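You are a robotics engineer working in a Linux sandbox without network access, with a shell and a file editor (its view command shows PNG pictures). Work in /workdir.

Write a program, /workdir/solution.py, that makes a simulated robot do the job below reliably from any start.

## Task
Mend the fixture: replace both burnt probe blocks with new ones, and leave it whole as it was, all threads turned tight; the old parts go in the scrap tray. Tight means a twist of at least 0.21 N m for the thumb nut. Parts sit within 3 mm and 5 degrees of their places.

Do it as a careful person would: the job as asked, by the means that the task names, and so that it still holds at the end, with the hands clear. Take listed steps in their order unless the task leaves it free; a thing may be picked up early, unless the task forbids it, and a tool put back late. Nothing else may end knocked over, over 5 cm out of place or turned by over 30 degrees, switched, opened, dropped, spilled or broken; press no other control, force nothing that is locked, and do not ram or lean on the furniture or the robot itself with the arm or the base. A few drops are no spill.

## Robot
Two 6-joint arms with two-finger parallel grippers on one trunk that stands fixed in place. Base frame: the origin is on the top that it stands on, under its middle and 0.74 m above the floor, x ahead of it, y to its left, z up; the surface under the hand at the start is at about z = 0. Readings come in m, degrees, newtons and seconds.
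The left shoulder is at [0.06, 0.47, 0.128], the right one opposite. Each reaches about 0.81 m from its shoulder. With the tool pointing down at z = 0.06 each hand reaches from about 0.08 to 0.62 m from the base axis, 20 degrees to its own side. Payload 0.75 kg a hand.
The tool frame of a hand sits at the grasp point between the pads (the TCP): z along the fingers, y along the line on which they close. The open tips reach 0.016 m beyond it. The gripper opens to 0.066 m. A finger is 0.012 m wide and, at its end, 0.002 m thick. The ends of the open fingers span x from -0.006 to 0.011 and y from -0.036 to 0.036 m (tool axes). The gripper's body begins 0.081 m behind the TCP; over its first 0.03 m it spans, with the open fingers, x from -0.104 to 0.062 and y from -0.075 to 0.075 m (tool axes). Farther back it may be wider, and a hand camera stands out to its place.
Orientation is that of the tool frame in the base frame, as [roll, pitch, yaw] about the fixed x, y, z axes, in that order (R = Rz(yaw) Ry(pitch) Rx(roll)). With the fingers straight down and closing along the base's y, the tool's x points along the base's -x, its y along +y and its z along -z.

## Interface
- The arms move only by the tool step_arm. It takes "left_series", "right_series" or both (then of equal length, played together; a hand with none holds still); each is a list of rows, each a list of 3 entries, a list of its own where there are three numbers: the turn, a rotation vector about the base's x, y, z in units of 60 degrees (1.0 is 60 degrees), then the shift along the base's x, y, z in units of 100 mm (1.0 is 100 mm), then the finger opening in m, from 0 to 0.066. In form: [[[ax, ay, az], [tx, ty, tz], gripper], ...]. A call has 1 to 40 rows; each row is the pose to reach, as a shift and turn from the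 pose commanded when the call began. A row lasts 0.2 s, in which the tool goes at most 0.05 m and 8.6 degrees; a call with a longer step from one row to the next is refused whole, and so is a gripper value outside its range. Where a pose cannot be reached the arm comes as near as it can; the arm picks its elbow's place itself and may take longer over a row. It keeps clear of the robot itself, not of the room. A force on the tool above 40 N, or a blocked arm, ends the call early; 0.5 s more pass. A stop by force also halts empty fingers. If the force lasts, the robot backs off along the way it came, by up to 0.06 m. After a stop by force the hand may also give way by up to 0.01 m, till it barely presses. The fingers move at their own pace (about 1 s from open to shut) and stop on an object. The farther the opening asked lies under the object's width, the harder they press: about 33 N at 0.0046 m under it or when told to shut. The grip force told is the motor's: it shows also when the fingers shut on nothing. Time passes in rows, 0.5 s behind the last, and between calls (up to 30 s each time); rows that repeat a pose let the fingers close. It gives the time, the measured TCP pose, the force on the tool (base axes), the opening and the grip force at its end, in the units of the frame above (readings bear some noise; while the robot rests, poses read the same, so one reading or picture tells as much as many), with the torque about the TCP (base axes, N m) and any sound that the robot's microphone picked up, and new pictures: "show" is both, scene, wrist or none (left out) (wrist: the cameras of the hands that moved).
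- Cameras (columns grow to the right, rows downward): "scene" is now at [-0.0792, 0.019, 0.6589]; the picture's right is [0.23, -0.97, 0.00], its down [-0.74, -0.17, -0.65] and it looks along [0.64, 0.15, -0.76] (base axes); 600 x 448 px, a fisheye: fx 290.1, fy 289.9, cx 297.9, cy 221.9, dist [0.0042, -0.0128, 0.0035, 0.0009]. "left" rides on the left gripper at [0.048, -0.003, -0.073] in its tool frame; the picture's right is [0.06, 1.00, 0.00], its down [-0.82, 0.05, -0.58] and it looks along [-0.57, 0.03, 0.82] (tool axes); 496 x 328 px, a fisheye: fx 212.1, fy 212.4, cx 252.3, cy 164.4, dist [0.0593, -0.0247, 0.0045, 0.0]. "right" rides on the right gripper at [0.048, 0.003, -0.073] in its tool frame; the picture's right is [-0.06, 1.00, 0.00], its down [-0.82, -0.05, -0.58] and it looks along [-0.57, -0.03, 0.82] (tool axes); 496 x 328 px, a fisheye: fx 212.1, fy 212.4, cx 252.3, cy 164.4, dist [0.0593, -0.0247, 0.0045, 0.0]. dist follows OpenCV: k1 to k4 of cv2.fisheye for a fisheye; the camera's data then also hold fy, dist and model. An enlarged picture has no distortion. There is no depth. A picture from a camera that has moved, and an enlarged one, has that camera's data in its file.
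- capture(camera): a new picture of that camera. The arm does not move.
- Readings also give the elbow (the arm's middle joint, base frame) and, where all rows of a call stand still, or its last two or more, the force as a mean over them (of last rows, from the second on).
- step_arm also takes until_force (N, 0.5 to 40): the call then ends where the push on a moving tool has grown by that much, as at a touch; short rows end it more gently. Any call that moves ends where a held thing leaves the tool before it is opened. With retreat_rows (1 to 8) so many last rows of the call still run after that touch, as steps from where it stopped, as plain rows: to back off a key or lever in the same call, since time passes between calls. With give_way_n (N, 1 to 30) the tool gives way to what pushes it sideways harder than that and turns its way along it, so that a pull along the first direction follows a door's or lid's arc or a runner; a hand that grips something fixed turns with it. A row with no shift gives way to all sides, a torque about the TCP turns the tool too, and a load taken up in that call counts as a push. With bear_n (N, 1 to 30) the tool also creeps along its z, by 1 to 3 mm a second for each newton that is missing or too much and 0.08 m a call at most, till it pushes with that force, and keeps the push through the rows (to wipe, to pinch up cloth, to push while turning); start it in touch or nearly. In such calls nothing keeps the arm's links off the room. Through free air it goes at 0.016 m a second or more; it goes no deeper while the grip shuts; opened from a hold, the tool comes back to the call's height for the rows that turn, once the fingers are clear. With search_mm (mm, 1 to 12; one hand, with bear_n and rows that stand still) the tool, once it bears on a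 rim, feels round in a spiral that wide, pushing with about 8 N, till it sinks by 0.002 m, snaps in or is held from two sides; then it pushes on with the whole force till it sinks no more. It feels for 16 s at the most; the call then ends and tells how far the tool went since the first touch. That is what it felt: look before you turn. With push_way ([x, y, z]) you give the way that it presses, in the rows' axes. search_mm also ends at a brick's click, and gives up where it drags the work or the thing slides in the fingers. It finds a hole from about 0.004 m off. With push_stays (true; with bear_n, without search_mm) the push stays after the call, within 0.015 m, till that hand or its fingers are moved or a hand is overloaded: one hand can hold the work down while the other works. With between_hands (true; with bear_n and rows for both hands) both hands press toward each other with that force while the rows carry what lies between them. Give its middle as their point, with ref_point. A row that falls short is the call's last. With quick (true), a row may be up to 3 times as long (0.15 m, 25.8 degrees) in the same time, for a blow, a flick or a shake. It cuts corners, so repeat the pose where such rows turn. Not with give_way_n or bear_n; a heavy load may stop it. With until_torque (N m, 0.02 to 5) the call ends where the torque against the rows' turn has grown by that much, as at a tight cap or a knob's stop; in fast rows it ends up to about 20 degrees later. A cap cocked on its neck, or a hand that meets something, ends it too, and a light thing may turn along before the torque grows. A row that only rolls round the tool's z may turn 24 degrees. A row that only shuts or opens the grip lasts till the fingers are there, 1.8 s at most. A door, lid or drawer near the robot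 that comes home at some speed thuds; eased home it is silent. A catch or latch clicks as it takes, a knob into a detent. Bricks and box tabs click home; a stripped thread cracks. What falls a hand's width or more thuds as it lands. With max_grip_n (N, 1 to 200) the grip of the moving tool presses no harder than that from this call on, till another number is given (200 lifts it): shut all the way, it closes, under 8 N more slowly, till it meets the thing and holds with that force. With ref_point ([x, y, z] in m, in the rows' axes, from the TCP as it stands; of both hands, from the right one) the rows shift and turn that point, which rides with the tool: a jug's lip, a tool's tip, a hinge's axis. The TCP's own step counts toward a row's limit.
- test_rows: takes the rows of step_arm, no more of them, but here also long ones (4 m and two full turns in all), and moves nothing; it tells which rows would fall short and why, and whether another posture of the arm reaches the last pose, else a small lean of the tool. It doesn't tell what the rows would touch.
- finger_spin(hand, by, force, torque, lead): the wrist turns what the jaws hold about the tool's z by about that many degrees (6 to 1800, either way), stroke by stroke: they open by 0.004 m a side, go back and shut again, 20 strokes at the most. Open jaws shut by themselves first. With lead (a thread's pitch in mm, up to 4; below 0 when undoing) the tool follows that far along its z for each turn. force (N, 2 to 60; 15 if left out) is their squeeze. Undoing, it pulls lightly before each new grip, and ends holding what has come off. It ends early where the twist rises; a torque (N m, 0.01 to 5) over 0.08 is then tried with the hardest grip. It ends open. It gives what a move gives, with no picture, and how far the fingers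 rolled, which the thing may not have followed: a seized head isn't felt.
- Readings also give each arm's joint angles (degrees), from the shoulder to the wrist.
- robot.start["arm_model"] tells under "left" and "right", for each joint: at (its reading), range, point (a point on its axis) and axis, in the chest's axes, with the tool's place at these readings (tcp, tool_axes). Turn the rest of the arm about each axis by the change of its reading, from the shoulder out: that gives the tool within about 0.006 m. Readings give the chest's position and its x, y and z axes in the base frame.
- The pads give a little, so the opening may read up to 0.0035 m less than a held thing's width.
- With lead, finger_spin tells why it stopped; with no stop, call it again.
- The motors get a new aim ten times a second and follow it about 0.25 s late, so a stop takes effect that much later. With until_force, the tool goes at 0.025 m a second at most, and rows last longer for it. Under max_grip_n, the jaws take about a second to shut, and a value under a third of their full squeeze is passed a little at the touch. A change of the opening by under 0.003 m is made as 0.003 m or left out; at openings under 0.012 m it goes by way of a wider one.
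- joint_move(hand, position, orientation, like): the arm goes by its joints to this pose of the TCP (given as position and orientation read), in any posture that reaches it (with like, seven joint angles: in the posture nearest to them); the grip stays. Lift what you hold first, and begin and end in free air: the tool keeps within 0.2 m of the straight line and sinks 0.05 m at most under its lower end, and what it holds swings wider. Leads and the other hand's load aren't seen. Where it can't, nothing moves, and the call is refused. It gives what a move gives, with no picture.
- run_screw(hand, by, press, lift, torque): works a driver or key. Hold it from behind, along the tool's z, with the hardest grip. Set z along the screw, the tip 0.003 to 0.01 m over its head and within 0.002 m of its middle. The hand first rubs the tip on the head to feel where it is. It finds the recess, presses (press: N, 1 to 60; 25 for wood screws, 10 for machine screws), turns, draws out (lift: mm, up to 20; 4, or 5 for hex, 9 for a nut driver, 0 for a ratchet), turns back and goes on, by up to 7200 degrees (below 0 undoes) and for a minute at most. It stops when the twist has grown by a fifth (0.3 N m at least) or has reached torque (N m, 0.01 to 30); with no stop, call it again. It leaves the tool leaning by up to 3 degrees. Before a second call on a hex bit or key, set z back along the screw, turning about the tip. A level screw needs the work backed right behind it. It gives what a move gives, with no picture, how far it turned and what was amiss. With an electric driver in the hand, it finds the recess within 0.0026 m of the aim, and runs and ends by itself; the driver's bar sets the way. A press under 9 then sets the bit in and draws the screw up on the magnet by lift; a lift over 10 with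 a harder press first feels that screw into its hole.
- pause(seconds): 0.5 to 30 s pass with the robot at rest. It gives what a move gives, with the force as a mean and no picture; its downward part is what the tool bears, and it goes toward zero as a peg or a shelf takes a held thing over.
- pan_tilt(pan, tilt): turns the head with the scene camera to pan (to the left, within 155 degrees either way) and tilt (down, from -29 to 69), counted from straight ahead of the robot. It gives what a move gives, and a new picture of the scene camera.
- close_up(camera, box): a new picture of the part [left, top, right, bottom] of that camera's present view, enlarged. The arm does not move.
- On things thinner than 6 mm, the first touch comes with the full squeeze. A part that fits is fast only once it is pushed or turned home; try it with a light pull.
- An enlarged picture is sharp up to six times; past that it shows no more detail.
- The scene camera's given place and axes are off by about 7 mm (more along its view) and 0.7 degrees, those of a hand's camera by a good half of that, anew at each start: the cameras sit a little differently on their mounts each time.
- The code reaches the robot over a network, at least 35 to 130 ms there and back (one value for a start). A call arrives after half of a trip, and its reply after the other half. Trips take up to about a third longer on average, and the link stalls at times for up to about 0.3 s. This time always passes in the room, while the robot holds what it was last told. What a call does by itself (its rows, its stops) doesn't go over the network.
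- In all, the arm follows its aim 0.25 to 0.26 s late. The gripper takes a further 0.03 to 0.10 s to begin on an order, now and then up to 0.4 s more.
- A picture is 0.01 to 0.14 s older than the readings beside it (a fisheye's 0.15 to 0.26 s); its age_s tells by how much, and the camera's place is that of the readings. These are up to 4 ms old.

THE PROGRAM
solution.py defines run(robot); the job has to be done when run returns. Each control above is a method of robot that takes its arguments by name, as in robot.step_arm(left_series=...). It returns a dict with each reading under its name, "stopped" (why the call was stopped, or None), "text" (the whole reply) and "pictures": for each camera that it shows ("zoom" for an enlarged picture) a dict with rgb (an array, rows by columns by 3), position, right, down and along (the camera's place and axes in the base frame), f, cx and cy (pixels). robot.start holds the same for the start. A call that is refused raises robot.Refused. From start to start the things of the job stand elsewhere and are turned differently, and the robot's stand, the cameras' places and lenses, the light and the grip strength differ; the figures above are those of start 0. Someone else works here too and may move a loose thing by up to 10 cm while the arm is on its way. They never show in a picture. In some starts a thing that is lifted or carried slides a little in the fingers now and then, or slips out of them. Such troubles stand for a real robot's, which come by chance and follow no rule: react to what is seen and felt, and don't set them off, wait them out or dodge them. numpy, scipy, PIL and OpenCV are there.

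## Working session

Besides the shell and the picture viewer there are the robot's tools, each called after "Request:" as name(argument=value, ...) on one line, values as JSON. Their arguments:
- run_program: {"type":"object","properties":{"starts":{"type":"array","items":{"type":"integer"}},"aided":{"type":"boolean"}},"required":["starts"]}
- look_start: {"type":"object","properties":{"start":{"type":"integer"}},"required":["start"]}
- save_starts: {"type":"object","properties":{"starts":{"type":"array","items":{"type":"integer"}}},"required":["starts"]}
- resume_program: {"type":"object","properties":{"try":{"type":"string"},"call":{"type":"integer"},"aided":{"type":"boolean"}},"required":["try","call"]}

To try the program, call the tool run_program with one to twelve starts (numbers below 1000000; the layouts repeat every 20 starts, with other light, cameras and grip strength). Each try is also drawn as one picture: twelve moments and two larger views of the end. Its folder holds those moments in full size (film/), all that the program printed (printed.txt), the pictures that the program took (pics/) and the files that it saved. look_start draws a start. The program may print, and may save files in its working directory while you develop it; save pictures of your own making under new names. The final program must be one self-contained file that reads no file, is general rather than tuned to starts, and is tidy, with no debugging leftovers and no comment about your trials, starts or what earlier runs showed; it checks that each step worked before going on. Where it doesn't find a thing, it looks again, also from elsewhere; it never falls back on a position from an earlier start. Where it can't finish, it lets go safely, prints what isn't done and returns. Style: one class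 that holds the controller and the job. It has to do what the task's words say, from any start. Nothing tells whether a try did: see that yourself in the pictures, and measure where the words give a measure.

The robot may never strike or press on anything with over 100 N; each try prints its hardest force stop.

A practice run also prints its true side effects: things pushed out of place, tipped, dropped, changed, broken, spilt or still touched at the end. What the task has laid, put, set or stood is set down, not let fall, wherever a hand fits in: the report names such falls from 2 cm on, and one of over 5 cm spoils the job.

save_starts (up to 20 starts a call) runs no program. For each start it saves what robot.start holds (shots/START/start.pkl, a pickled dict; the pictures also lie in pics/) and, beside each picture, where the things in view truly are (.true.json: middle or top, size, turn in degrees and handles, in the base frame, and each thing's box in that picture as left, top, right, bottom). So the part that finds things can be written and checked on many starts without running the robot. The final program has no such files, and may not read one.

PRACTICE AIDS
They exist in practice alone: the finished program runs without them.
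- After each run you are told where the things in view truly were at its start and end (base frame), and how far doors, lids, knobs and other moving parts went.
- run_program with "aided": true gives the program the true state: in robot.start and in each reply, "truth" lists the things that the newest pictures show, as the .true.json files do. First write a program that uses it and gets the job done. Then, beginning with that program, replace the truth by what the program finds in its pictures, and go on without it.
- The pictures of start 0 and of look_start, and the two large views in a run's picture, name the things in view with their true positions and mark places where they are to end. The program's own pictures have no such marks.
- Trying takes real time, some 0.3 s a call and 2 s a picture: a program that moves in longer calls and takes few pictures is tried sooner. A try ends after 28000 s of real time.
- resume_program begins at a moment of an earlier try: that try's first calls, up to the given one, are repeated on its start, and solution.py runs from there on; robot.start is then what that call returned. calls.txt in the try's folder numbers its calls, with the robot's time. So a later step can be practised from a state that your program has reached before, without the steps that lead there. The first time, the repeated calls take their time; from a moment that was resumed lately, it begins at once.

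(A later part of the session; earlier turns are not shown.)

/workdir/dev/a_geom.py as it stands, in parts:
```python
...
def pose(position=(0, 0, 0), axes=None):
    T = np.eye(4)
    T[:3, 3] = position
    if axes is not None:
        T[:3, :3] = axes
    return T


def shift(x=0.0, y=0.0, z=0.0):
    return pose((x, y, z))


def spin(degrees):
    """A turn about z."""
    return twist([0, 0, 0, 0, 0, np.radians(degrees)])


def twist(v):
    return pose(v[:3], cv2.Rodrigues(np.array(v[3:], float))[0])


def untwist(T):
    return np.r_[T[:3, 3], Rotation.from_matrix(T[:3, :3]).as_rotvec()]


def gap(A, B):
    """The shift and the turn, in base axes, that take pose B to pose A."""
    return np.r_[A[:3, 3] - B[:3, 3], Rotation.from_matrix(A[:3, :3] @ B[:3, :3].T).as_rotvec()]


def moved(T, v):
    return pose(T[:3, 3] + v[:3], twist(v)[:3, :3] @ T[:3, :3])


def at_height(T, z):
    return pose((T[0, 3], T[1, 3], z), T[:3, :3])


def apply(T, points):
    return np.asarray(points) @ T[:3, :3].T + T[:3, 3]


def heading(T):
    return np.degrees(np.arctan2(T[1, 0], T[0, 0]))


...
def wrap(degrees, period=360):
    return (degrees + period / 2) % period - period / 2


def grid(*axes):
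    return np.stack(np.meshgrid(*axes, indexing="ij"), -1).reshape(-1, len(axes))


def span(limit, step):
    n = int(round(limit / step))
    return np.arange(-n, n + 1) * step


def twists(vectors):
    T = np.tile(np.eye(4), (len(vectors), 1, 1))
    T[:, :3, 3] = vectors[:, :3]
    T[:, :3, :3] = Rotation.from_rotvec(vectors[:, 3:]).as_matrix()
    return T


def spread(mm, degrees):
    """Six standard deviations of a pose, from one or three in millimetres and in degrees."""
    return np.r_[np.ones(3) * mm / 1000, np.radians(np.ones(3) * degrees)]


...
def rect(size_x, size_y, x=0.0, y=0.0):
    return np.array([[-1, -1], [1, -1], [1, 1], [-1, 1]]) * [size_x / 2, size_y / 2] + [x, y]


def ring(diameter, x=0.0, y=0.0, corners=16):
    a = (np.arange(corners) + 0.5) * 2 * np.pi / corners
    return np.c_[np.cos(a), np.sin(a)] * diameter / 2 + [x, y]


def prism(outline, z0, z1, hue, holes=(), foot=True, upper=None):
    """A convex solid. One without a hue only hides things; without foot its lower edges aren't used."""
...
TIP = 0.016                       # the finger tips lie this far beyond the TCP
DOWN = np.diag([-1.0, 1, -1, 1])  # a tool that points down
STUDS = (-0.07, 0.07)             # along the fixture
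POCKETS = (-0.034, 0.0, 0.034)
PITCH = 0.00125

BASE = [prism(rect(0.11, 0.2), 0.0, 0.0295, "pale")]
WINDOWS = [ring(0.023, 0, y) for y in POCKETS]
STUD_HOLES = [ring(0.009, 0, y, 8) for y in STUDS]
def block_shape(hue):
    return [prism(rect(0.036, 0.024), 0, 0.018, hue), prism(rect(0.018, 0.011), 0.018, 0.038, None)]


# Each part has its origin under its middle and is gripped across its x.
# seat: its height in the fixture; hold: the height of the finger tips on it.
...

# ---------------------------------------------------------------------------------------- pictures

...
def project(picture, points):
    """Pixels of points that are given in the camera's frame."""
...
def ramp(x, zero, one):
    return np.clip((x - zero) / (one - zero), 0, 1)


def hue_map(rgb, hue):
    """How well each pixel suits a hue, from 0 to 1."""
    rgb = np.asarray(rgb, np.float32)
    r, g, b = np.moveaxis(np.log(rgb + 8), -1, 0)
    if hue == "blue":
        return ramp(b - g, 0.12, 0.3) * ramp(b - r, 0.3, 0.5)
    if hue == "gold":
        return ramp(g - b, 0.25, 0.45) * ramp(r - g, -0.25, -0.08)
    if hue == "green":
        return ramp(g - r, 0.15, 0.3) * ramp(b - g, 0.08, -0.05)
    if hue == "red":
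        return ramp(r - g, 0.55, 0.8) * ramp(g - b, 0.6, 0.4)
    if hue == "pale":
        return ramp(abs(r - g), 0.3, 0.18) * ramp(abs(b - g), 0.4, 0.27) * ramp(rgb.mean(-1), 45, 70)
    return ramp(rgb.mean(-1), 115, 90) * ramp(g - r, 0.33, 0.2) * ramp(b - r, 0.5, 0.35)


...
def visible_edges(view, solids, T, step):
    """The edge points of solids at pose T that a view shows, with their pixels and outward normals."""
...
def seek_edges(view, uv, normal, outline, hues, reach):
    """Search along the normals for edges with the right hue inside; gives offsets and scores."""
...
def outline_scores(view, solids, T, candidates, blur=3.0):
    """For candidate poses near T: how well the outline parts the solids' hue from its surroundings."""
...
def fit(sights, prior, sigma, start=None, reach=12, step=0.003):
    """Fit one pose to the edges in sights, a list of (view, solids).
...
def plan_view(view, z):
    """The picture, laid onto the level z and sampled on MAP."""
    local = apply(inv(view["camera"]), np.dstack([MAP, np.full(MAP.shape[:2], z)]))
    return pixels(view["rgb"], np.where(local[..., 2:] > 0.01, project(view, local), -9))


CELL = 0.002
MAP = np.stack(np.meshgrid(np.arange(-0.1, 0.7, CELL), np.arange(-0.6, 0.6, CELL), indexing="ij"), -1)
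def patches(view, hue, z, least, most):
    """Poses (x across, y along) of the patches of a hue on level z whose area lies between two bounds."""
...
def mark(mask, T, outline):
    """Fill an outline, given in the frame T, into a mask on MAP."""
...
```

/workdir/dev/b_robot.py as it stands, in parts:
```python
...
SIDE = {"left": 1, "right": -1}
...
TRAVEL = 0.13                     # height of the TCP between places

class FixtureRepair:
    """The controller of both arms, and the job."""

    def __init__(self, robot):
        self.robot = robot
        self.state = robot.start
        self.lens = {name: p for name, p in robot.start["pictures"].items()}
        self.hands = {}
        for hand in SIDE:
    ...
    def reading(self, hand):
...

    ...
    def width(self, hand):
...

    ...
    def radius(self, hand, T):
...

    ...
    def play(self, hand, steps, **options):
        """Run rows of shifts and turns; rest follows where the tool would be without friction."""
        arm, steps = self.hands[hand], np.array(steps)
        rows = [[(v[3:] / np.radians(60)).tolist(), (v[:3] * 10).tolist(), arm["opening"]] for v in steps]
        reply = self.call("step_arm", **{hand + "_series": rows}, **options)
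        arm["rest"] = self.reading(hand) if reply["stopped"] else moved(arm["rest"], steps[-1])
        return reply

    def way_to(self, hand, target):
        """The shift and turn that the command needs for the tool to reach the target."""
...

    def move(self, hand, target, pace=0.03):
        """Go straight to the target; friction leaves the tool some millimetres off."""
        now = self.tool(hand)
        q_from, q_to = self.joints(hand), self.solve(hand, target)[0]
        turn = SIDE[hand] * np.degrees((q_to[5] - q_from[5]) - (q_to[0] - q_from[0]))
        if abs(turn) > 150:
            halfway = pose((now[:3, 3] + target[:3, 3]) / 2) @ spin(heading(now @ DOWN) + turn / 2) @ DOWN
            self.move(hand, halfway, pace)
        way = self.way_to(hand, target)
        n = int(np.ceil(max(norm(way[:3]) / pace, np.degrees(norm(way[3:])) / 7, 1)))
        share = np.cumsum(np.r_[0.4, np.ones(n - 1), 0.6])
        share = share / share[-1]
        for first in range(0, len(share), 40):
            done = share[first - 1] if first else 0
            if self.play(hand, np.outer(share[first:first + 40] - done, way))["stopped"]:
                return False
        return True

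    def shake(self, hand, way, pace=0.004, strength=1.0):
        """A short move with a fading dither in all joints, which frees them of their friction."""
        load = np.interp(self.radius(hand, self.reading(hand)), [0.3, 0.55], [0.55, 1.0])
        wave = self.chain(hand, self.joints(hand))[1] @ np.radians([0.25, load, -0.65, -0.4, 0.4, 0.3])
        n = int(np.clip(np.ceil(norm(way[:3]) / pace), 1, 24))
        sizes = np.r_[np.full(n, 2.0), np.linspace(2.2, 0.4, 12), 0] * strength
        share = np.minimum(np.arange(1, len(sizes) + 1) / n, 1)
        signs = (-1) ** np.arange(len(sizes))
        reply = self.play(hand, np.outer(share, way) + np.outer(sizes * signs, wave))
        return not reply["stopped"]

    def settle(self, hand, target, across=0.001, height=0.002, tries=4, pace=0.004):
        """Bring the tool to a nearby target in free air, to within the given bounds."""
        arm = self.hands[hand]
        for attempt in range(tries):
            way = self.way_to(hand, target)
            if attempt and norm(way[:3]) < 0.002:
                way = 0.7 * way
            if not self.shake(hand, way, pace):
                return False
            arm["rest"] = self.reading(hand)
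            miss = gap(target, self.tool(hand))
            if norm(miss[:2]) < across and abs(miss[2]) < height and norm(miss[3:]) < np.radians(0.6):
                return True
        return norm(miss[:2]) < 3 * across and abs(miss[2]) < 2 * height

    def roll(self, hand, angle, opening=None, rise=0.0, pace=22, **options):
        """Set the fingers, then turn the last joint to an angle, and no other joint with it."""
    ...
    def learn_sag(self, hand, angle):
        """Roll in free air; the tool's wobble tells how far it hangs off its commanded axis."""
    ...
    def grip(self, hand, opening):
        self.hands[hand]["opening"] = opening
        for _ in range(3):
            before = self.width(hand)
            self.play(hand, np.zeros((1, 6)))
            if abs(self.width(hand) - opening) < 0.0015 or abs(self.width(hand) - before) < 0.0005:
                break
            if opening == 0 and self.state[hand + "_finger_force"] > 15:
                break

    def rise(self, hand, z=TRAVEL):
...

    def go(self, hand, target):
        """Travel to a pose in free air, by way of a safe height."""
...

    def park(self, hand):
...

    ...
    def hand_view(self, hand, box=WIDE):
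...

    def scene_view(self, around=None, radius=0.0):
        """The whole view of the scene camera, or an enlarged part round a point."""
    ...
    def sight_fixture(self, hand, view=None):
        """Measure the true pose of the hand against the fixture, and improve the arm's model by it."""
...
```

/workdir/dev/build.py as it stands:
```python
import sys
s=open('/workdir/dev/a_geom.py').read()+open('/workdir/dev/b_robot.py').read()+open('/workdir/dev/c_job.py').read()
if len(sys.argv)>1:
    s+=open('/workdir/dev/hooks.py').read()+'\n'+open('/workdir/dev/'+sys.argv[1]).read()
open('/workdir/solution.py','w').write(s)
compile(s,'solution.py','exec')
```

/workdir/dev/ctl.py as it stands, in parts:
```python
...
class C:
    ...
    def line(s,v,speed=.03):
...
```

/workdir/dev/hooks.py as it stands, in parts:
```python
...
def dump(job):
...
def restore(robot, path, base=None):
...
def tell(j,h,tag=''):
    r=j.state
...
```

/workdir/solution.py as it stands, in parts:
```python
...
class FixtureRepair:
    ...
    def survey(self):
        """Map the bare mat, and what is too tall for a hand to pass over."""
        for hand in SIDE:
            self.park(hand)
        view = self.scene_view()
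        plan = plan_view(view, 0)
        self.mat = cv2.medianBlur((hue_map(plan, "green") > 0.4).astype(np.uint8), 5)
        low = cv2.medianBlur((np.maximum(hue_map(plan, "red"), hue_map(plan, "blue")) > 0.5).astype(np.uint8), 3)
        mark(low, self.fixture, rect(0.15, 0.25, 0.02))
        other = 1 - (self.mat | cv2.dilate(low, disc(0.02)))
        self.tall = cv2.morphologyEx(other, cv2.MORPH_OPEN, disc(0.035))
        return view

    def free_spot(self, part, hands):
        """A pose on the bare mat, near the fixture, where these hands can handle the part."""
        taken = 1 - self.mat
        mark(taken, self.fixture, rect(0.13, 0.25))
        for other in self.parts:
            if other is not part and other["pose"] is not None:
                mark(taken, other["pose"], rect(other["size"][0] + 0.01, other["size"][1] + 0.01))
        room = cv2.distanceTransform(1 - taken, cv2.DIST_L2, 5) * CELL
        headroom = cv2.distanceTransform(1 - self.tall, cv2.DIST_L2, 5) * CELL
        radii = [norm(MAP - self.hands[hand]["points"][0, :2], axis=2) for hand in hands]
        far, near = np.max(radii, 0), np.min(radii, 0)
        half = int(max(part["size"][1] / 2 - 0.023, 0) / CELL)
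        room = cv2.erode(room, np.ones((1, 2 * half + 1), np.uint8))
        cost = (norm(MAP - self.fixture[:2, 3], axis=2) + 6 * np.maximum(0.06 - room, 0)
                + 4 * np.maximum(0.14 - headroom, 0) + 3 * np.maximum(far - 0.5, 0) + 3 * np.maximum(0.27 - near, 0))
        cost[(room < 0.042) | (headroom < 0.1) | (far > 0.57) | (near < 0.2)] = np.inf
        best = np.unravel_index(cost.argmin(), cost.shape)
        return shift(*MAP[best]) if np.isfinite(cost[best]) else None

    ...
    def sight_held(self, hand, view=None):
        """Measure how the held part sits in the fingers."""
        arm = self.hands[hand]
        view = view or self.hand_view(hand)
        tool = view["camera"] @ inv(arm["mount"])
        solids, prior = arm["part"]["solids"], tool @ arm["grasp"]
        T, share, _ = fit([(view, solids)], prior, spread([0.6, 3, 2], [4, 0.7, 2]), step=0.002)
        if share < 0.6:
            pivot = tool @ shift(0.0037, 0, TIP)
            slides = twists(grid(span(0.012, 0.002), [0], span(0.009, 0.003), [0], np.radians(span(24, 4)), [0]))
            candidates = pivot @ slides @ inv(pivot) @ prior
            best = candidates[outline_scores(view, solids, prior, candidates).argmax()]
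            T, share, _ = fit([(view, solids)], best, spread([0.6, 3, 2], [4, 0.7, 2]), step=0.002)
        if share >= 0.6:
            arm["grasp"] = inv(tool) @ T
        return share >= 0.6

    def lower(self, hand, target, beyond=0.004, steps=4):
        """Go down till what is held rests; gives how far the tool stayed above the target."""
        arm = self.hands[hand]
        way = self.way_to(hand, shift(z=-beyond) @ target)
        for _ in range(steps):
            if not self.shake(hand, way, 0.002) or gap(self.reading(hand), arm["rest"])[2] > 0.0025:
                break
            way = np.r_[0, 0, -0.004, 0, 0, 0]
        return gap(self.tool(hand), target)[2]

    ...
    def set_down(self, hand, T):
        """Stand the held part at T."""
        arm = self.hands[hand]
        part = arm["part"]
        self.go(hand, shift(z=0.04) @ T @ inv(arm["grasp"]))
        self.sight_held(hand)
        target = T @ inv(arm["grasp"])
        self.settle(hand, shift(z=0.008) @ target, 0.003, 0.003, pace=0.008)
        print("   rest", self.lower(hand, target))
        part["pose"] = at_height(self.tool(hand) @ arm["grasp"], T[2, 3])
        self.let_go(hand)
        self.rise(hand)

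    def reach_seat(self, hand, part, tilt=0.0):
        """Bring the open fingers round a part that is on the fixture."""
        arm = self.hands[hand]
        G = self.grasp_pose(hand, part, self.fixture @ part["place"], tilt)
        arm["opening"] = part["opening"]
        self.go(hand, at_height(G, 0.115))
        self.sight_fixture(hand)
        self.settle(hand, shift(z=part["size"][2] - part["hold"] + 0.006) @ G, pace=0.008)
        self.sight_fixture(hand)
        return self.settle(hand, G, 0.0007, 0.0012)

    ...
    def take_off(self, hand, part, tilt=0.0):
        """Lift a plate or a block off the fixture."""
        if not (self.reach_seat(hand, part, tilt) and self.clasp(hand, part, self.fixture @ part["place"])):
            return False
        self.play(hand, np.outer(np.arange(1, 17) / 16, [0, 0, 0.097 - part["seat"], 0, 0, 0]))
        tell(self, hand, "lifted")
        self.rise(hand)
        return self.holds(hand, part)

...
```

View /tmp/m.jpg

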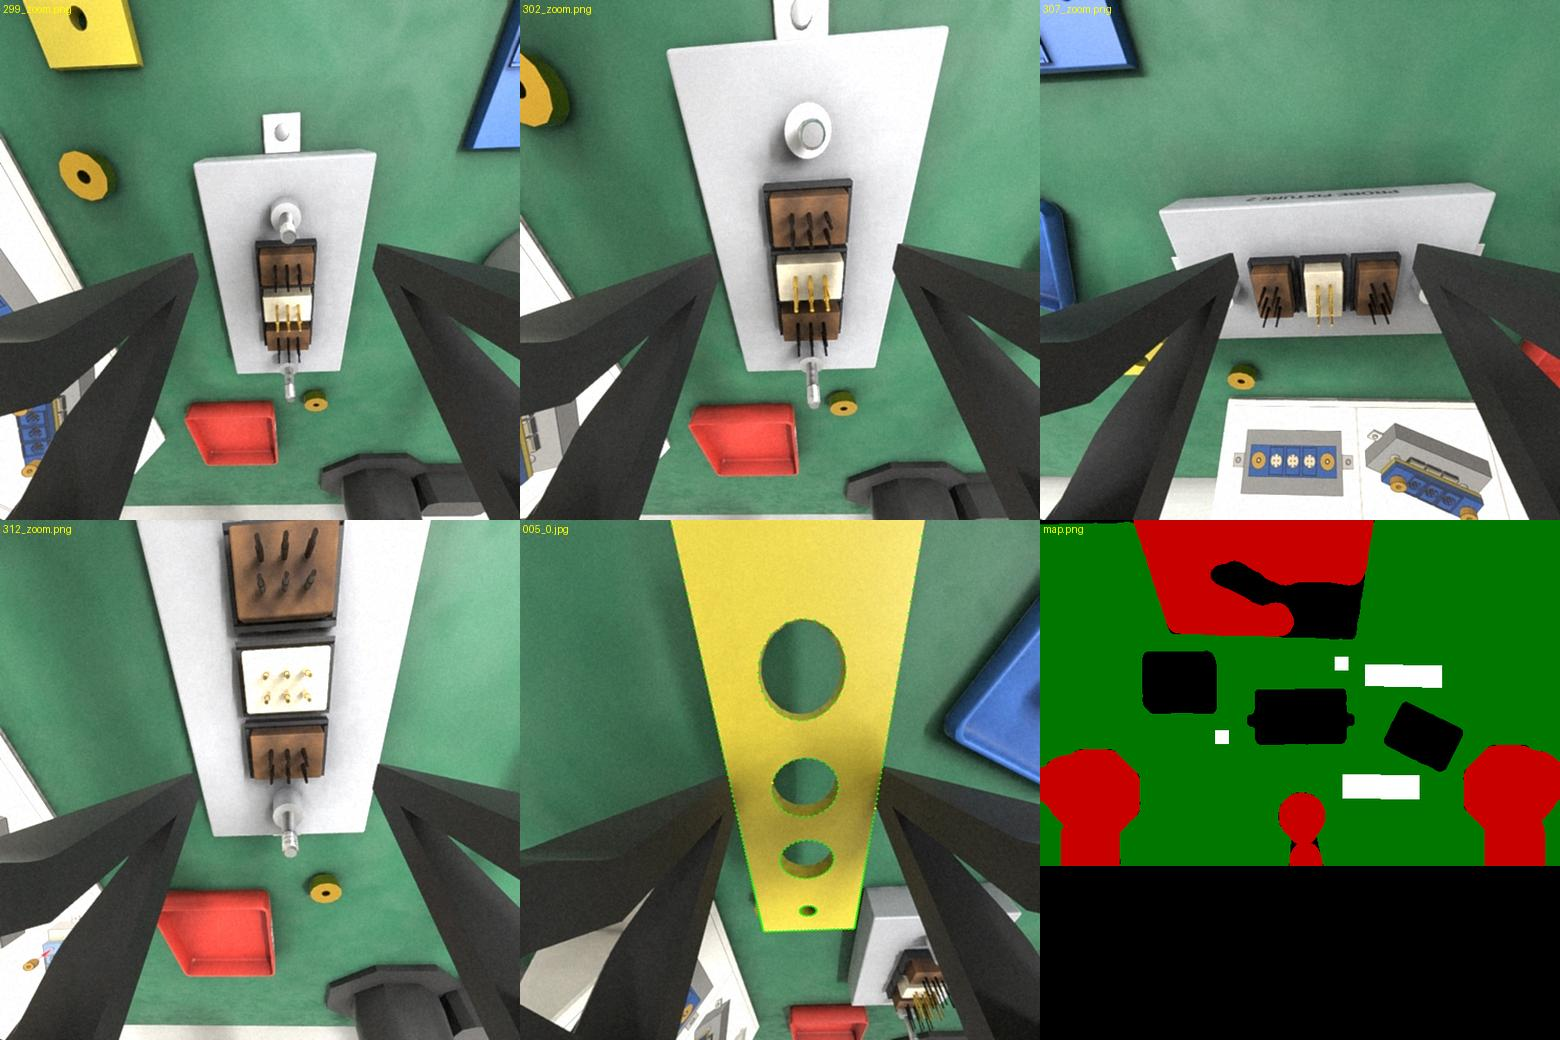

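```bash
cd /workdir && cat > dev/lib.py <<'E'
import pickle,sys
exec(open('/workdir/dev/a_geom.py').read())
np.set_printoptions(precision=2, suppress=True, linewidth=170)
def show(T):
    v = untwist(T) if np.ndim(T) == 2 else T
    return np.round(np.r_[v[:3] * 1000, np.degrees(v[3:])], 2)
def load(run,k):
    import glob
    return pickle.load(open(glob.glob(f'/workdir/runs/{run:03d}_*/fits/{k:03d}.pkl')[0],'rb'))
def rectify(view,T,origin,u,v,ur,vr,px=0.0001,gridmm=2):
    U,V=np.meshgrid(np.arange(*ur,px),np.arange(*vr,px))
    P=np.array(origin)+U[...,None]*u+V[...,None]*v
    uv=project(view,apply(inv(view['camera'])@T,P)).astype(np.float32)
    im=cv2.remap(view['rgb'],uv[...,0],uv[...,1],cv2.INTER_CUBIC).copy()
    for a in np.arange(np.ceil(ur[0]*1000/gridmm)*gridmm,ur[1]*1000,gridmm):
        x=int((a/1000-ur[0])/px); cv2.line(im,(x,0),(x,14 if a%10==0 else 6),(255,0,0),1)
        if a%10==0: cv2.putText(im,'%d'%a,(x+2,24),0,.4,(255,0,0))
    for a in np.arange(np.ceil(vr[0]*1000/gridmm)*gridmm,vr[1]*1000,gridmm):
        y=int((a/1000-vr[0])/px); cv2.line(im,(0,y),(14 if a%10==0 else 6,y),(255,0,0),1)
        if a%10==0: cv2.putText(im,'%d'%a,(16,y+4),0,.4,(255,0,0))
    return im
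def overlay(view,solids,T,step=.002,scale=1.5):
    im=cv2.resize(view['rgb'],None,fx=scale,fy=scale,interpolation=cv2.INTER_CUBIC)
    P,uv,n,o,hues=visible_edges(view,solids,T,step)
    d,sc=seek_edges(view,uv,n,o,hues,2.5)
    for p,dd,s in zip(uv,d,sc):
        col=(0,255,0) if abs(dd)<.6 and s>.08 else (255,255,0) if abs(dd)<1.3 and s>.08 else (255,0,0)
        cv2.circle(im,tuple(int(v) for v in np.round(((p+.5)*scale-.5)*16)),16,col,-1,cv2.LINE_AA,4)
    return im
def save(ims,cols=3,name='/tmp/m.jpg'):
    h=max(i.shape[0] for i in ims); w=max(i.shape[1] for i in ims)
    M=np.zeros((h*((len(ims)+cols-1)//cols),w*min(cols,len(ims)),3),np.uint8)
    for k,i in enumerate(ims): M[k//cols*h:k//cols*h+i.shape[0],k%cols*w:k%cols*w+i.shape[1]]=i
    cv2.imwrite(name,M[...,::-1],[1,88])
E
python3 - <<'E'
exec(open('/workdir/dev/lib.py').read())
X,Y,Z=np.eye(3)
V={}
for k in (7,8,9):
    a=load(14,k); T,s,_=fit(*a); V[k]=(a[0][0][0],T); print(k,show(inv(T)@V[k][0]['camera'])[:3])
ims=[rectify(*V[9],(0,0,.048),X,Y,(-.028,.028),(-.055,.02)),
 rectify(*V[9],(0,0,.040),X,Y,(-.028,.028),(-.055,.02)),
 rectify(*V[7],(0,0,.049),X,Y,(-.028,.028),(-.09,-.015))]
save(ims,3)
ims=[rectify(*V[8],(-.0215,0,0),Y,-Z,(-.06,.06),(-.06,-.02),.00012),rectify(*V[9],(0,.07,0),X,-Z,(-.02,.02),(-.09,-.02),.00015)]
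save(ims,2,'/tmp/m2.jpg')
E
```

```text
7 [  4.92 -72.48 164.  ]
8 [-92.56   0.57 179.07]
9 [  3.88 -13.01 167.35]
```

View /tmp/m.jpg

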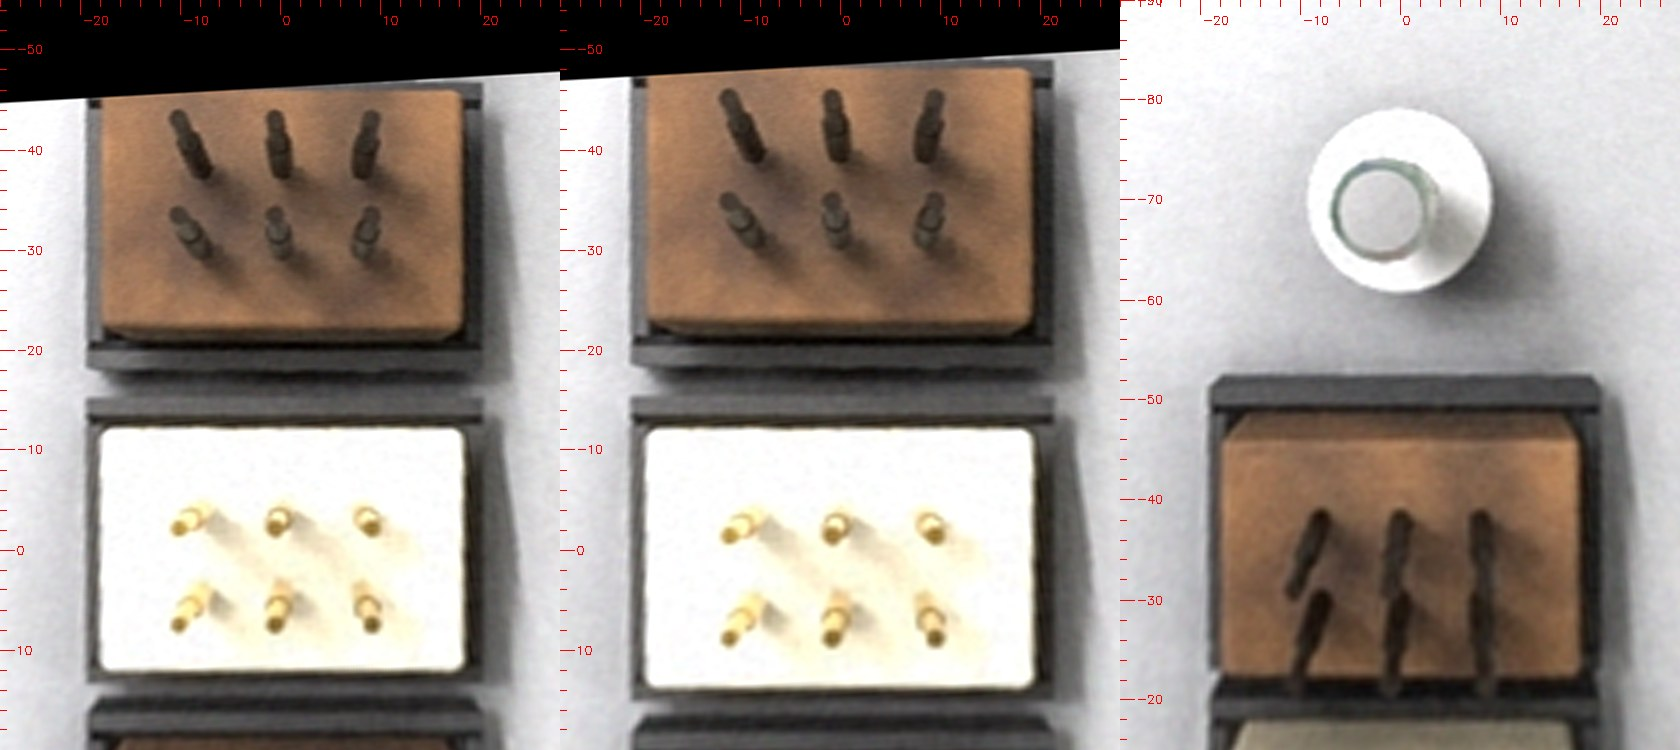

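View /tmp/m2.jpg

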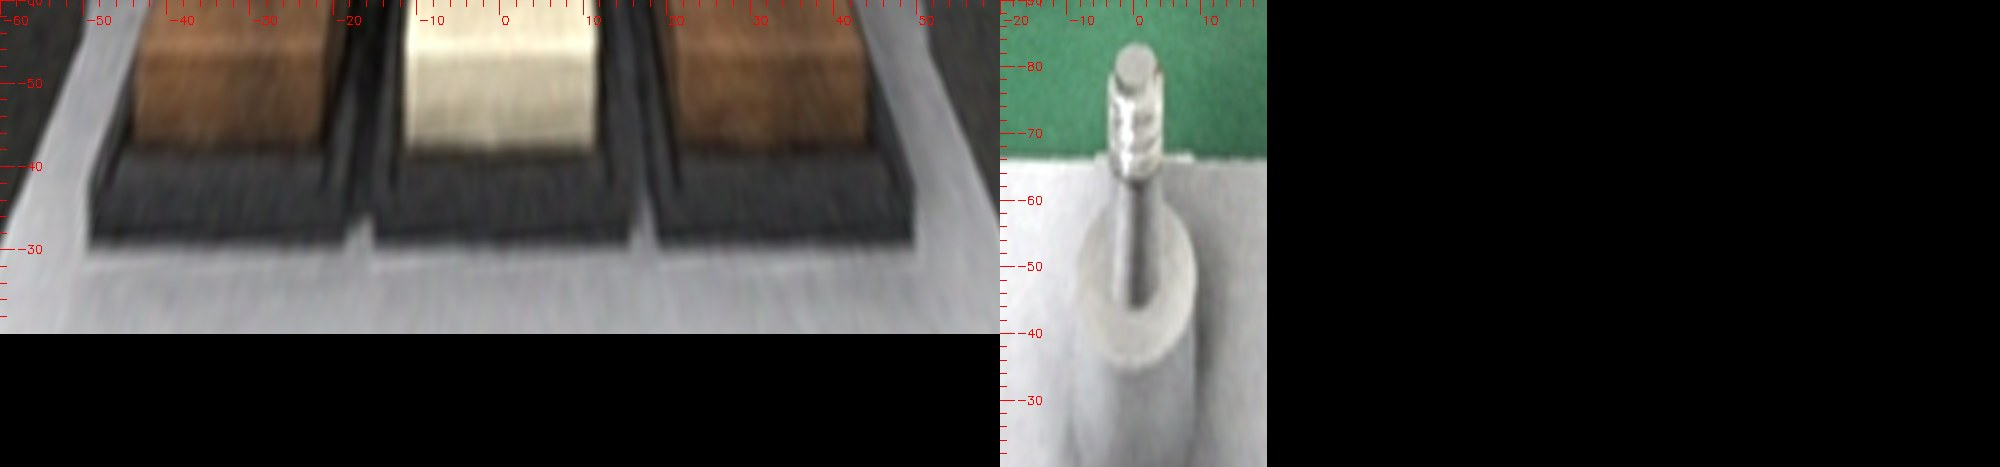

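```bash
cd /workdir
python3 - <<'E'
s=open('/workdir/dev/a_geom.py').read()
s=s.replace('''BASE = [prism(rect(0.11, 0.2), 0.0, 0.0295, "pale")]
''','''BASE = ([prism(rect(0.11, 0.2), 0.0, 0.0295, "pale")]
        + [prism(ring(0.018, 0, y, 8), 0.03, 0.049, None) for y in STUDS]
        + [prism(ring(0.008, 0, y, 6), 0.049, 0.079, None) for y in STUDS])
''')
a=s.index("# Each part has its origin"); b=s.index("# ---------------------------------------------------------------------------------------- pictures")
s=s[:a]+'''# Each part has its origin under its middle and is gripped across its x. seat: its height in the
# fixture; entry: the height at which it first meets the fixture; hold: where the finger tips take it.
KINDS = {
    "nut": dict(solids=[prism(ring(0.0305, corners=12), 0, 0.016, "gold", [ring(0.0088, corners=8)], foot=False)],
                hue="gold", size=(0.03, 0.03, 0.016), period=30, seat=0.067, entry=0.08, hold=0.005, opening=0.044),
    "nest plate": dict(solids=[prism(rect(0.054, 0.176), 0, 0.010, "blue", WINDOWS + STUD_HOLES)],
                       hue="blue", size=(0.054, 0.176, 0.010), period=180, seat=0.057, entry=0.08, hold=0.0015,
                       opening=0.066),
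    "guide plate": dict(solids=[prism(rect(0.05, 0.176), 0, 0.008, "gold", WINDOWS + STUD_HOLES)],
                        hue="gold", size=(0.05, 0.176, 0.008), period=180, seat=0.049, entry=0.08, hold=0.0015,
                        opening=0.066),
    "block": dict(solids=block_shape("pale"), hue="pale", size=(0.036, 0.024, 0.018), period=180,
                  seat=0.03, entry=0.049, hold=0.0095, opening=0.05),
    "burnt block": dict(solids=block_shape("brown"), hue="brown", size=(0.036, 0.024, 0.018), period=180,
                        seat=0.03, entry=0.049, hold=0.01, opening=0.05),
}


'''+s[b:]
s=s.replace('''    if hue == "pale":''','''    if hue == "brown":
        return ramp(r - g, 0.08, 0.18) * ramp(r - g, 0.65, 0.5) * ramp(g - b, 0.02, 0.12) * ramp(g - b, 0.75, 0.55)
    if hue == "pale":''')
open('/workdir/dev/a_geom.py','w').write(s)

s=open('/workdir/dev/b_robot.py').read()
s=s.replace('''class FixtureRepair:''','''class Trouble(Exception):
    """A step didn't work out."""


class FixtureRepair:''')
s=s.replace('''        arm["rest"] = self.reading(hand) if reply["stopped"] else moved(arm["rest"], steps[-1])
        return reply
''','''        short = "out of reach" in reply["text"]
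        arm["rest"] = moved(arm["rest"], steps[-1])
        if reply["stopped"] or short:
            arm["rest"] = shift(z=-0.02 * self.radius(hand, self.reading(hand))) @ self.reading(hand)
        if arm["part"] and not self.holds(hand, arm["part"]):
            raise Trouble(f"the {arm['part']['kind']} left the fingers")
        if short or (reply["stopped"] and not options):
            raise Trouble(reply["stopped"] or "a pose is out of reach")
        return reply
''')
s=s.replace('''            if self.play(hand, np.outer(share[first:first + 40] - done, way))["stopped"]:
                return False
        return True
''','''            self.play(hand, np.outer(share[first:first + 40] - done, way))
''')
s=s.replace('''        reply = self.play(hand, np.outer(share, way) + np.outer(sizes * signs, wave))
        return not reply["stopped"]
''','''        self.play(hand, np.outer(share, way) + np.outer(sizes * signs, wave))
''')
s=s.replace('''            if not self.shake(hand, way, pace):
                return False
''','''            self.shake(hand, way, pace)
''')
open('/workdir/dev/b_robot.py','w').write(s)
E
cat > dev/c_job.py <<'E'
    def survey(self):
        """Map the bare mat, and what is too tall for a hand to pass over."""
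        for hand in SIDE:
            self.park(hand)
        view = self.scene_view()
        self.mat = cv2.medianBlur((hue_map(plan_view(view, 0), "green") > 0.4).astype(np.uint8), 5)
        labels = cv2.connectedComponents(1 - self.mat)[1]
        outer = np.r_[labels[0], labels[-1], labels[:, 0], labels[:, -1]]
        self.tall = np.isin(labels, outer[outer > 0]).astype(np.uint8)
        return view

    def free_spot(self, part, hands):
        """A pose on the bare mat, near the fixture, where these hands can handle the part."""
        taken = 1 - self.mat
        mark(taken, self.fixture, rect(0.13, 0.25))
        for other in self.parts:
            if other is not part and other["pose"] is not None:
                mark(taken, other["pose"], rect(other["size"][0] + 0.01, other["size"][1] + 0.01))
        room = cv2.distanceTransform(1 - taken, cv2.DIST_L2, 5) * CELL
        headroom = cv2.distanceTransform(1 - self.tall, cv2.DIST_L2, 5) * CELL
        radii = [norm(MAP - self.hands[hand]["points"][0, :2], axis=2) for hand in hands]
        far, near = np.max(radii, 0), np.min(radii, 0)
        half = int(max(part["size"][1] / 2 - 0.023, 0) / CELL)
        room = cv2.erode(room, np.ones((1, 2 * half + 1), np.uint8))
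        cost = (norm(MAP - self.fixture[:2, 3], axis=2) + 6 * np.maximum(0.06 - room, 0)
                + 4 * np.maximum(0.14 - headroom, 0) + 3 * np.maximum(far - 0.5, 0) + 3 * np.maximum(0.27 - near, 0))
        cost[(room < 0.042) | (headroom < 0.1) | (far > 0.57) | (near < 0.2)] = np.inf
        if np.isinf(cost.min()):
            raise Trouble(f"there is no room for the {part['kind']}")
        return shift(*MAP[np.unravel_index(cost.argmin(), cost.shape)])

    def sight_held(self, hand, view=None):
        """Measure how the held part sits in the fingers."""
        arm = self.hands[hand]
        view = view or self.hand_view(hand)
        tool = view["camera"] @ inv(arm["mount"])
        solids, prior = arm["part"]["solids"], tool @ arm["grasp"]
        sigma = spread([0.6, 3, 2], [4, 0.7, 8 if arm["part"]["kind"] == "nut" else 2])
        T, share, _ = fit([(view, solids)], prior, sigma, step=0.002)
        if share < 0.7:
            pivot = tool @ shift(0.0037, 0, TIP)
            slides = twists(grid(span(0.012, 0.002), [0], span(0.009, 0.003), [0], np.radians(span(24, 4)), [0]))
            candidates = pivot @ slides @ inv(pivot) @ prior
            best = candidates[outline_scores(view, solids, prior, candidates).argmax()]
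            T, share = max((T, share), fit([(view, solids)], best, sigma, step=0.002)[:2], key=lambda f: f[1])
        if share >= 0.55:
            arm["grasp"] = inv(tool) @ T
        return share >= 0.55

    def sight_loose(self, view, part, guess, wide=True):
        """The pose of a part that stands near a guessed pose, or None."""
        solids = part["solids"]
        if wide:
            guess = guess @ twists(grid(span(0.015, 0.003), span(0.015, 0.003), [0], [0], [0], [0]))[0] @ shift(0.015, 0.015)
            for reach, step, turn, blur in ((0.018, 0.003, 8, 4.0), (0.003, 0.001, 3, 1.5)):
                nearby = twists(grid(span(reach, step), span(reach, step), [0], [0], [0], np.radians(span(3 * turn, turn))))
                guess = guess @ nearby[outline_scores(view, solids, guess, guess @ nearby, blur).argmax()]
        T, share, _ = fit([(view, solids)], guess, spread([4, 4, 4], [1.2, 1.2, 8]), reach=8, step=0.002)
        return T if share > 0.65 else None

    def search_view(self, view, part):
        """Look for a loose part where it should be, then wherever its colour shows."""
        size, expected = part["size"], part["pose"]
        area = size[0] * size[1]
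        blobs = patches(view, part["hue"], expected[2, 3] + 0.7 * size[2], 0.4 * area, 2 * area + 0.001)
        blobs.sort(key=lambda T: norm(T[:2, 3] - expected[:2, 3]))
        others = [p["pose"] for p in self.parts if p is not part and p["kind"] == part["kind"] and p["seen"]]
        for guess in [expected] * part["seen"] + [at_height(T, expected[2, 3]) for T in blobs[:4]]:
            if norm(guess[:2, 3] - expected[:2, 3]) < 0.16:
                T = self.sight_loose(view, part, guess)
                if T is not None and all(P is None or norm(P[:2, 3] - T[:2, 3]) > 0.02 for P in others):
                    return T
        return None

    # -- handling

    def add_part(self, kind, y, T=None):
        part = dict(KINDS[kind], kind=kind, place=shift(0, y, KINDS[kind]["seat"]), fitted=T is None, pose=T, seen=False)
        self.parts.append(part)
        return part

    def tilt(self, hand, part, *poses):
        """How far the tool has to lean to reach a block at these poses."""
        far = max(self.radius(hand, T) for T in poses)
        return np.interp(far, [0.53, 0.61], [0, 17]) if "block" in part["kind"] else 0.0

    def grasp_pose(self, hand, part, T, tilt=0.0):
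        """The tool's pose for gripping a part at T, and the part's pose with its x across the fingers."""
        prefer = -90 * SIDE[hand]
        if part["kind"] == "nut":
            prefer = np.degrees(np.arctan2(*(T[:2, 3] - self.hands[hand]["points"][0, :2])[::-1]))
        turn = prefer + wrap(heading(T) + 90 - prefer, part["period"])
        tips = pose(apply(T, (0, 0, part["hold"]))) @ spin(turn) @ twist([0, 0, 0, 0, -np.radians(tilt), 0])
        return tips @ shift(0 if part["kind"] == "nut" else 0.0037, 0, TIP) @ DOWN

    def holds(self, hand, part):
        return -0.006 < self.width(hand) - part["size"][0] < 0.003 and self.state[hand + "_finger_force"] > 8

    def take_hold(self, hand, part, T):
        """Note that the fingers hold the part, which was at T."""
        tool = self.tool(hand)
        T = T @ spin(wrap(heading(tool @ DOWN) - 90 - heading(T), part["period"]))
        T = T @ spin(heading(tool @ DOWN) - 90 - heading(T))
        grasp = inv(tool) @ T
        grasp[1, 3] = 0
        self.hands[hand].update(part=part, grasp=grasp)
        part.update(fitted=False, pose=None, seen=False)

    def clasp(self, hand, part, T):
        self.grip(hand, 0.0)
        if not self.holds(hand, part):
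            raise Trouble(f"the fingers missed the {part['kind']}")
        self.take_hold(hand, part, T)

    def lag(self, hand):
        """How far something keeps the tool above the place where it would hang."""
        return gap(self.reading(hand), self.hands[hand]["rest"])[2]

    def lower(self, hand, target, beyond=0.004, steps=4):
        """Go down till what is held rests; gives how far the tool stayed above the target."""
        way = self.way_to(hand, shift(z=-beyond) @ target)
        for _ in range(steps):
            self.shake(hand, way, 0.002)
            if self.lag(hand) > 0.0035:
                break
            way = np.r_[0, 0, -0.004, 0, 0, 0]
        return gap(self.tool(hand), target)[2]

    def let_go(self, hand):
        arm = self.hands[hand]
        self.play(hand, [np.r_[0, 0, max(self.lag(hand), 0), 0, 0, 0]])
        part, arm["part"] = arm["part"], None
        self.grip(hand, part["opening"])
        self.play(hand, np.outer(np.arange(1, 6) / 5, [0, 0, 0.03, 0, 0, 0]))

    def carry_pose(self, hand, T):
        """The tool's pose that brings the held part to T, or to T turned by half a turn."""
        arm = self.hands[hand]
        turn = wrap(-90 * SIDE[hand] - 90 - heading(T))
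        if arm["part"]["kind"] == "nut":
            turn = heading(self.tool(hand) @ arm["grasp"]) - heading(T)
        else:
            turn -= wrap(turn, 180)
        return T @ spin(turn) @ inv(arm["grasp"])

    def set_down(self, hand, T):
        """Stand the held part at T."""
        arm = self.hands[hand]
        part = arm["part"]
        if part["kind"] == "nut":
            self.rise(hand)
            self.roll(hand, 0)
        self.go(hand, shift(z=0.045) @ self.carry_pose(hand, T))
        self.sight_held(hand)
        target = self.carry_pose(hand, T)
        self.settle(hand, shift(z=0.008) @ target, 0.003, 0.003, pace=0.008)
        print("   rest", self.lower(hand, target))
        part.update(pose=at_height(self.tool(hand) @ arm["grasp"], T[2, 3]), seen=True)
        self.let_go(hand)

    def pick_up(self, hand, part, goal):
        """Find a loose part and lift it; goal is where it is to go."""
        arm = self.hands[hand]
        arm["opening"] = 0.066
        tilt = self.tilt(hand, part, part["pose"], goal)
        self.go(hand, at_height(self.grasp_pose(hand, part, part["pose"], tilt), 0.11))
        T = self.search_view(self.hand_view(hand), part)
        if T is None:
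            raise Trouble(f"the {part['kind']} isn't in sight")
        part.update(pose=T, seen=True)
        arm["opening"] = part["opening"]
        above = shift(z=part["size"][2] - part["hold"] + 0.008)
        self.move(hand, shift(z=0.015) @ above @ self.grasp_pose(hand, part, T, tilt))
        self.settle(hand, above @ self.grasp_pose(hand, part, T, tilt), 0.002, 0.003, pace=0.008)
        T = self.sight_loose(self.hand_view(hand), part, T, False)
        if T is None:
            raise Trouble(f"the {part['kind']} isn't where it was")
        print("   loose", part["kind"], show(T))
        self.settle(hand, self.grasp_pose(hand, part, T, tilt), 0.0007, 0.0012)
        self.clasp(hand, part, T)
        self.play(hand, np.outer(np.arange(1, 9) / 8, [0, 0, 0.04, 0, 0, 0]))
        self.sight_held(hand)
        print("   grasp", show(inv(self.grasp_pose(hand, part, np.eye(4), tilt)) ), show(arm["grasp"]))

    def reach_seat(self, hand, part, G):
        """Bring the open fingers round a part that is on the fixture."""
        self.hands[hand]["opening"] = part["opening"]
        self.go(hand, at_height(G, 0.115))
        self.sight_fixture(hand)
        self.settle(hand, shift(z=part["size"][2] - part["hold"] + 0.006) @ G, 0.0015, 0.003, pace=0.008)
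        if not self.sight_fixture(hand):
            raise Trouble("the fixture can't be made out")
        self.settle(hand, G, 0.0007, 0.0012)

    def take_off(self, hand, part):
        """Lift a plate or a block off the fixture."""
        seat = self.fixture @ part["place"]
        self.reach_seat(hand, part, self.grasp_pose(hand, part, seat, self.tilt(hand, part, seat)))
        self.clasp(hand, part, seat)
        self.play(hand, np.outer(np.arange(1, 17) / 16, [0, 0, part["entry"] + 0.017 - part["seat"], 0, 0, 0]))
        tell(self, hand, "lifted")

    def put_on(self, hand, part):
        """Lower the held plate or block into its place."""
        arm = self.hands[hand]
        seat = self.fixture @ part["place"]
        aside = shift(0.07 * ("plate" in part["kind"]), -0.03 * SIDE[hand] * ("plate" in part["kind"]))
        self.go(hand, at_height(aside @ self.carry_pose(hand, seat), TRAVEL))
        view = self.hand_view(hand)
        self.sight_held(hand, view)
        self.sight_fixture(hand, view)
        above = shift(z=part["entry"] + 0.005 - part["seat"])
        self.move(hand, shift(z=0.015) @ above @ self.carry_pose(hand, seat))
        self.settle(hand, above @ self.carry_pose(hand, seat), 0.0015, 0.003)
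        view = self.hand_view(hand)
        self.sight_held(hand, view)
        if "block" in part["kind"]:
            self.sight_fixture(hand, view)
        target = self.carry_pose(hand, seat)
        self.settle(hand, above @ target, 0.0004, 0.002)
        for attempt in range(6):
            left = self.lower(hand, target, 0.005, 2)
            tell(self, hand, f"lowered {left * 1000:.1f} {show(gap(self.tool(hand), target))}")
            if left < 0.002:
                break
            self.play(hand, [np.r_[0, 0, self.lag(hand), 0, 0, 0]])
            self.settle(hand, shift(z=left + 0.003) @ target, 0.0004, 0.002, 2)
        self.let_go(hand)
        part.update(fitted=True)
        self.hand_view(hand)

    def unscrew(self, hand, nut):
        low, high = -168, 162
        seat = self.fixture @ nut["place"]
        G = self.grasp_pose(hand, nut, seat)
        self.reach_seat(hand, nut, G)
        self.learn_sag(hand, high)
        self.settle(hand, pose(G[:3, 3]) @ spin(heading(self.tool(hand) @ DOWN)) @ DOWN, 0.0007, 0.0012)
        risen = 0.0
        for stroke in range(30):
            self.roll(hand, high, nut["opening"], np.clip(G[2, 3] + risen - self.tool(hand)[2, 3], -0.001, 0.001))
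            self.roll(hand, low, 0.0, PITCH * (high - low) / 360)
            risen += PITCH * (high - low) / 360
            if risen > 0.006:
                z = self.tool(hand)[2, 3]
                self.shake(hand, np.r_[0, 0, 0.007, 0, 0, 0])
                lifted = self.tool(hand)[2, 3] - z
                print("   pull", risen, lifted, self.tool(hand)[2, 3] - G[2, 3])
                if lifted > 0.004:
                    self.take_hold(hand, nut, shift(z=risen + lifted) @ seat)
                    return
                self.play(hand, [np.r_[0, 0, -0.007, 0, 0, 0]])
        raise Trouble("a nut doesn't come off")
E
cat > dev/x6.py <<'E'
def run(robot):
    j=restore(robot,'014_start17/job.pkl'); h='right'; arm=j.hands[h]
    try:
        n1,n2,nest,guide=j.parts
        for p in j.parts: p['seen']=True
        old=[j.add_part('burnt block',y) for y in POCKETS[::2]]; j.add_part('block',0)
        v=j.survey()
        scrap=patches(v,'red',.02,.01,.03); tray=patches(v,'blue',.012,.011,.025); print([show(T) for T in scrap+tray])
        for b,dy in zip(old,(.03,-.03)):
            j.take_off('left',b); j.set_down('left',at_height(scrap[0],.004)@shift(0,dy))
        j.park('left')
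        for b in old:
            new=j.add_part('block',b['place'][1,3],at_height(tray[0],.004))
            j.pick_up(h,new,j.fixture@new['place']); j.put_on(h,new)
        for p in (guide,nest):
            j.pick_up(h,p,j.fixture@p['place']); j.put_on(h,p)
        j.pick_up(h,n1,j.fixture)
    finally: dump(j)
E
python3 dev/build.py x6.py
```

```text
(no output)
```

Request:
resume_program(try="014_start17", call=260)

```text
start 17: the program crashed; ended at 715 s after 51 calls; force stops 0; side effects: none; picture: runs/015_start17/film.png
truly, at the start (base frame, m): probe block middle [0.194, -0.25, 0.023], turned -117.0 degrees; probe block middle [0.225, 0.0, 0.049], turned -90.0 degrees; probe block middle [0.167, -0.303, 0.023], turned -117.0 degrees; guide plate middle [0.225, 0.0, 0.053], turned -90.0 degrees; nest plate middle [0.225, 0.0, 0.063], turned -90.0 degrees; thumb nut middle [0.225, 0.07, 0.075], turned -90.0 degrees; thumb nut middle [0.225, -0.07, 0.075], turned -90.0 degrees; burnt probe block middle [0.225, 0.034, 0.049], turned -90.0 degrees; burnt probe block middle [0.225, -0.034, 0.049], turned -90.0 degrees; scrap tray inside top [0.305, 0.27, 0.004], turned -90.0 degrees; leaflet middle [0.515, 0.081, 0.133], turned -92.0 degrees; scrap tray middle [0.305, 0.27, 0.013], turned -90.0 degrees; block tray middle [0.18, -0.277, 0.008], turned -117.0 degrees
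truly, at the end (base frame, m): probe block middle [0.194, -0.25, 0.023], turned -117.0 degrees; probe block middle [0.225, 0.0, 0.049], turned -90.0 degrees; probe block middle [0.167, -0.303, 0.023], turned -117.0 degrees; guide plate middle [0.329, -0.237, 0.004], turned -91.0 degrees; nest plate middle [0.074, -0.184, 0.006], turned -91.0 degrees; thumb nut middle [0.189, 0.186, 0.008], turned -155.0 degrees; thumb nut middle [0.359, -0.094, 0.008], turned 84.0 degrees; burnt probe block middle [0.303, 0.241, 0.023], turned -90.0 degrees; burnt probe block middle [0.304, 0.302, 0.023], turned -91.0 degrees; scrap tray inside top [0.305, 0.27, 0.004], turned -90.0 degrees; block tray middle [0.18, -0.277, 0.008], turned -117.0 degrees; scrap tray middle [0.305, 0.27, 0.013], turned -90.0 degrees
 ,    0.  ,    0.  ,    0.  ,  -26.57])]
   [266] fit#1 sight_fixture share 1.00 d [-0.74  0.89 -0.81  0.15 -0.02 -0.1 ]
   [268] t=611.6 settle left n=2 ok=True miss [ 0.84  0.7  -0.92  0.31 -0.01  0.34]
   [269] fit#2 sight_fixture share 1.00 d [ 0.21  0.16  0.62  0.05  0.01 -0.03]
   [273] t=626.2 settle left n=4 ok=True miss [-0.26 -0.    0.58  0.04 -0.07 -0.1 ]
== [273] t=626.2 reach_seat ['left', 'burnt block'] -> None
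  [275] lifted t 631.4 q [72.7, 40.5, 0.0, 57.3, -3.3, 84.0, -17.8] w 0.0348 F 33.1 [-0.5, -0.6, -5.1] [-0.14, -0.03, 0.03] lag [ -0.3    0.5  -11.     1.2    0.28   0.01]
== [275] t=631.4 take_off ['left', 'burnt block'] -> None
   [279] fit#3 sight_held share 0.74 d [-0.01 -0.01 -2.68  0.03 -0.02  0.07]
   [281] t=645.8 settle left n=2 ok=True miss [-0.83 -0.31  0.29 -0.16  0.05 -0.11]
   rest 0.00029085974601337355
== [285] t=653.9 set_down ['left'] -> None
   [289] fit#4 sight_fixture share 0.99 d [ 0.    0.08 -0.47 -0.19 -0.12  0.05]
   [291] t=667.6 settle left n=2 ok=True miss [-0.47  0.63 -2.23  0.42  0.25  0.  ]
   [292] fit#5 sight_fixture share 0.97 d [ 0.17  0.06  0.83 -0.02 -0.03  0.07]
   [294] t=675.1 settle left n=2 ok=True miss [ 0.45 -0.46 -1.02  0.05  0.03 -0.14]
== [294] t=675.1 reach_seat ['left', 'burnt block'] -> None
  [296] lifted t 684.6 q [70.2, 27.2, 0.0, 80.4, -3.7, 75.3, -19.7] w 0.035 F 32.2 [-0.3, -1.1, -5.2] [-0.19, -0.04, 0.02] lag [-1.3   2.1  -9.7   1.11  0.38  0.42]
== [296] t=684.6 take_off ['left', 'burnt block'] -> None
   [300] fit#6 sight_held share 0.94 d [-0.05  0.82 -1.   -0.38  0.09 -0.14]
   [302] t=697.9 settle left n=2 ok=True miss [ 1.03  0.19 -0.55  0.01 -0.12  0.15]
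   rest 0.00021563948404977606
== [306] t=705.7 set_down ['left'] -> None
   [311] fit#7 sight_loose share 0.58 d [ 0.72 -0.2   0.68 -0.11 -0.24  0.38]
   [311] fit#8 sight_loose share 0.40 d [-0.24 -0.45 -0.07  0.01 -0.    0.41]
Traceback (most recent call last):
  File "solution.py", line 1081, in run
    j.pick_up(h,new,j.fixture@new['place']); j.put_on(h,new)
    ~~~~~~~~~^^^^^^^^^^^^^^^^^^^^^^^^^^^^^^
  File "solution.py", line 1062, in g
    r = f(self, *a, **k)
  File "solution.py", line 903, in pick_up
    raise Trouble(f"the {part['kind']} isn't in sight")
<run_path>.Trouble: the block isn't in sight
```

```bash
cd /workdir && python3 dev/mont.py /tmp/m.jpg 2 640 runs/015_start17/fits/003_0.jpg runs/015_start17/fits/006_0.jpg runs/015_start17/fits/007_0.jpg runs/015_start17/fits/008_0.jpg
```

```text
(no output)
```

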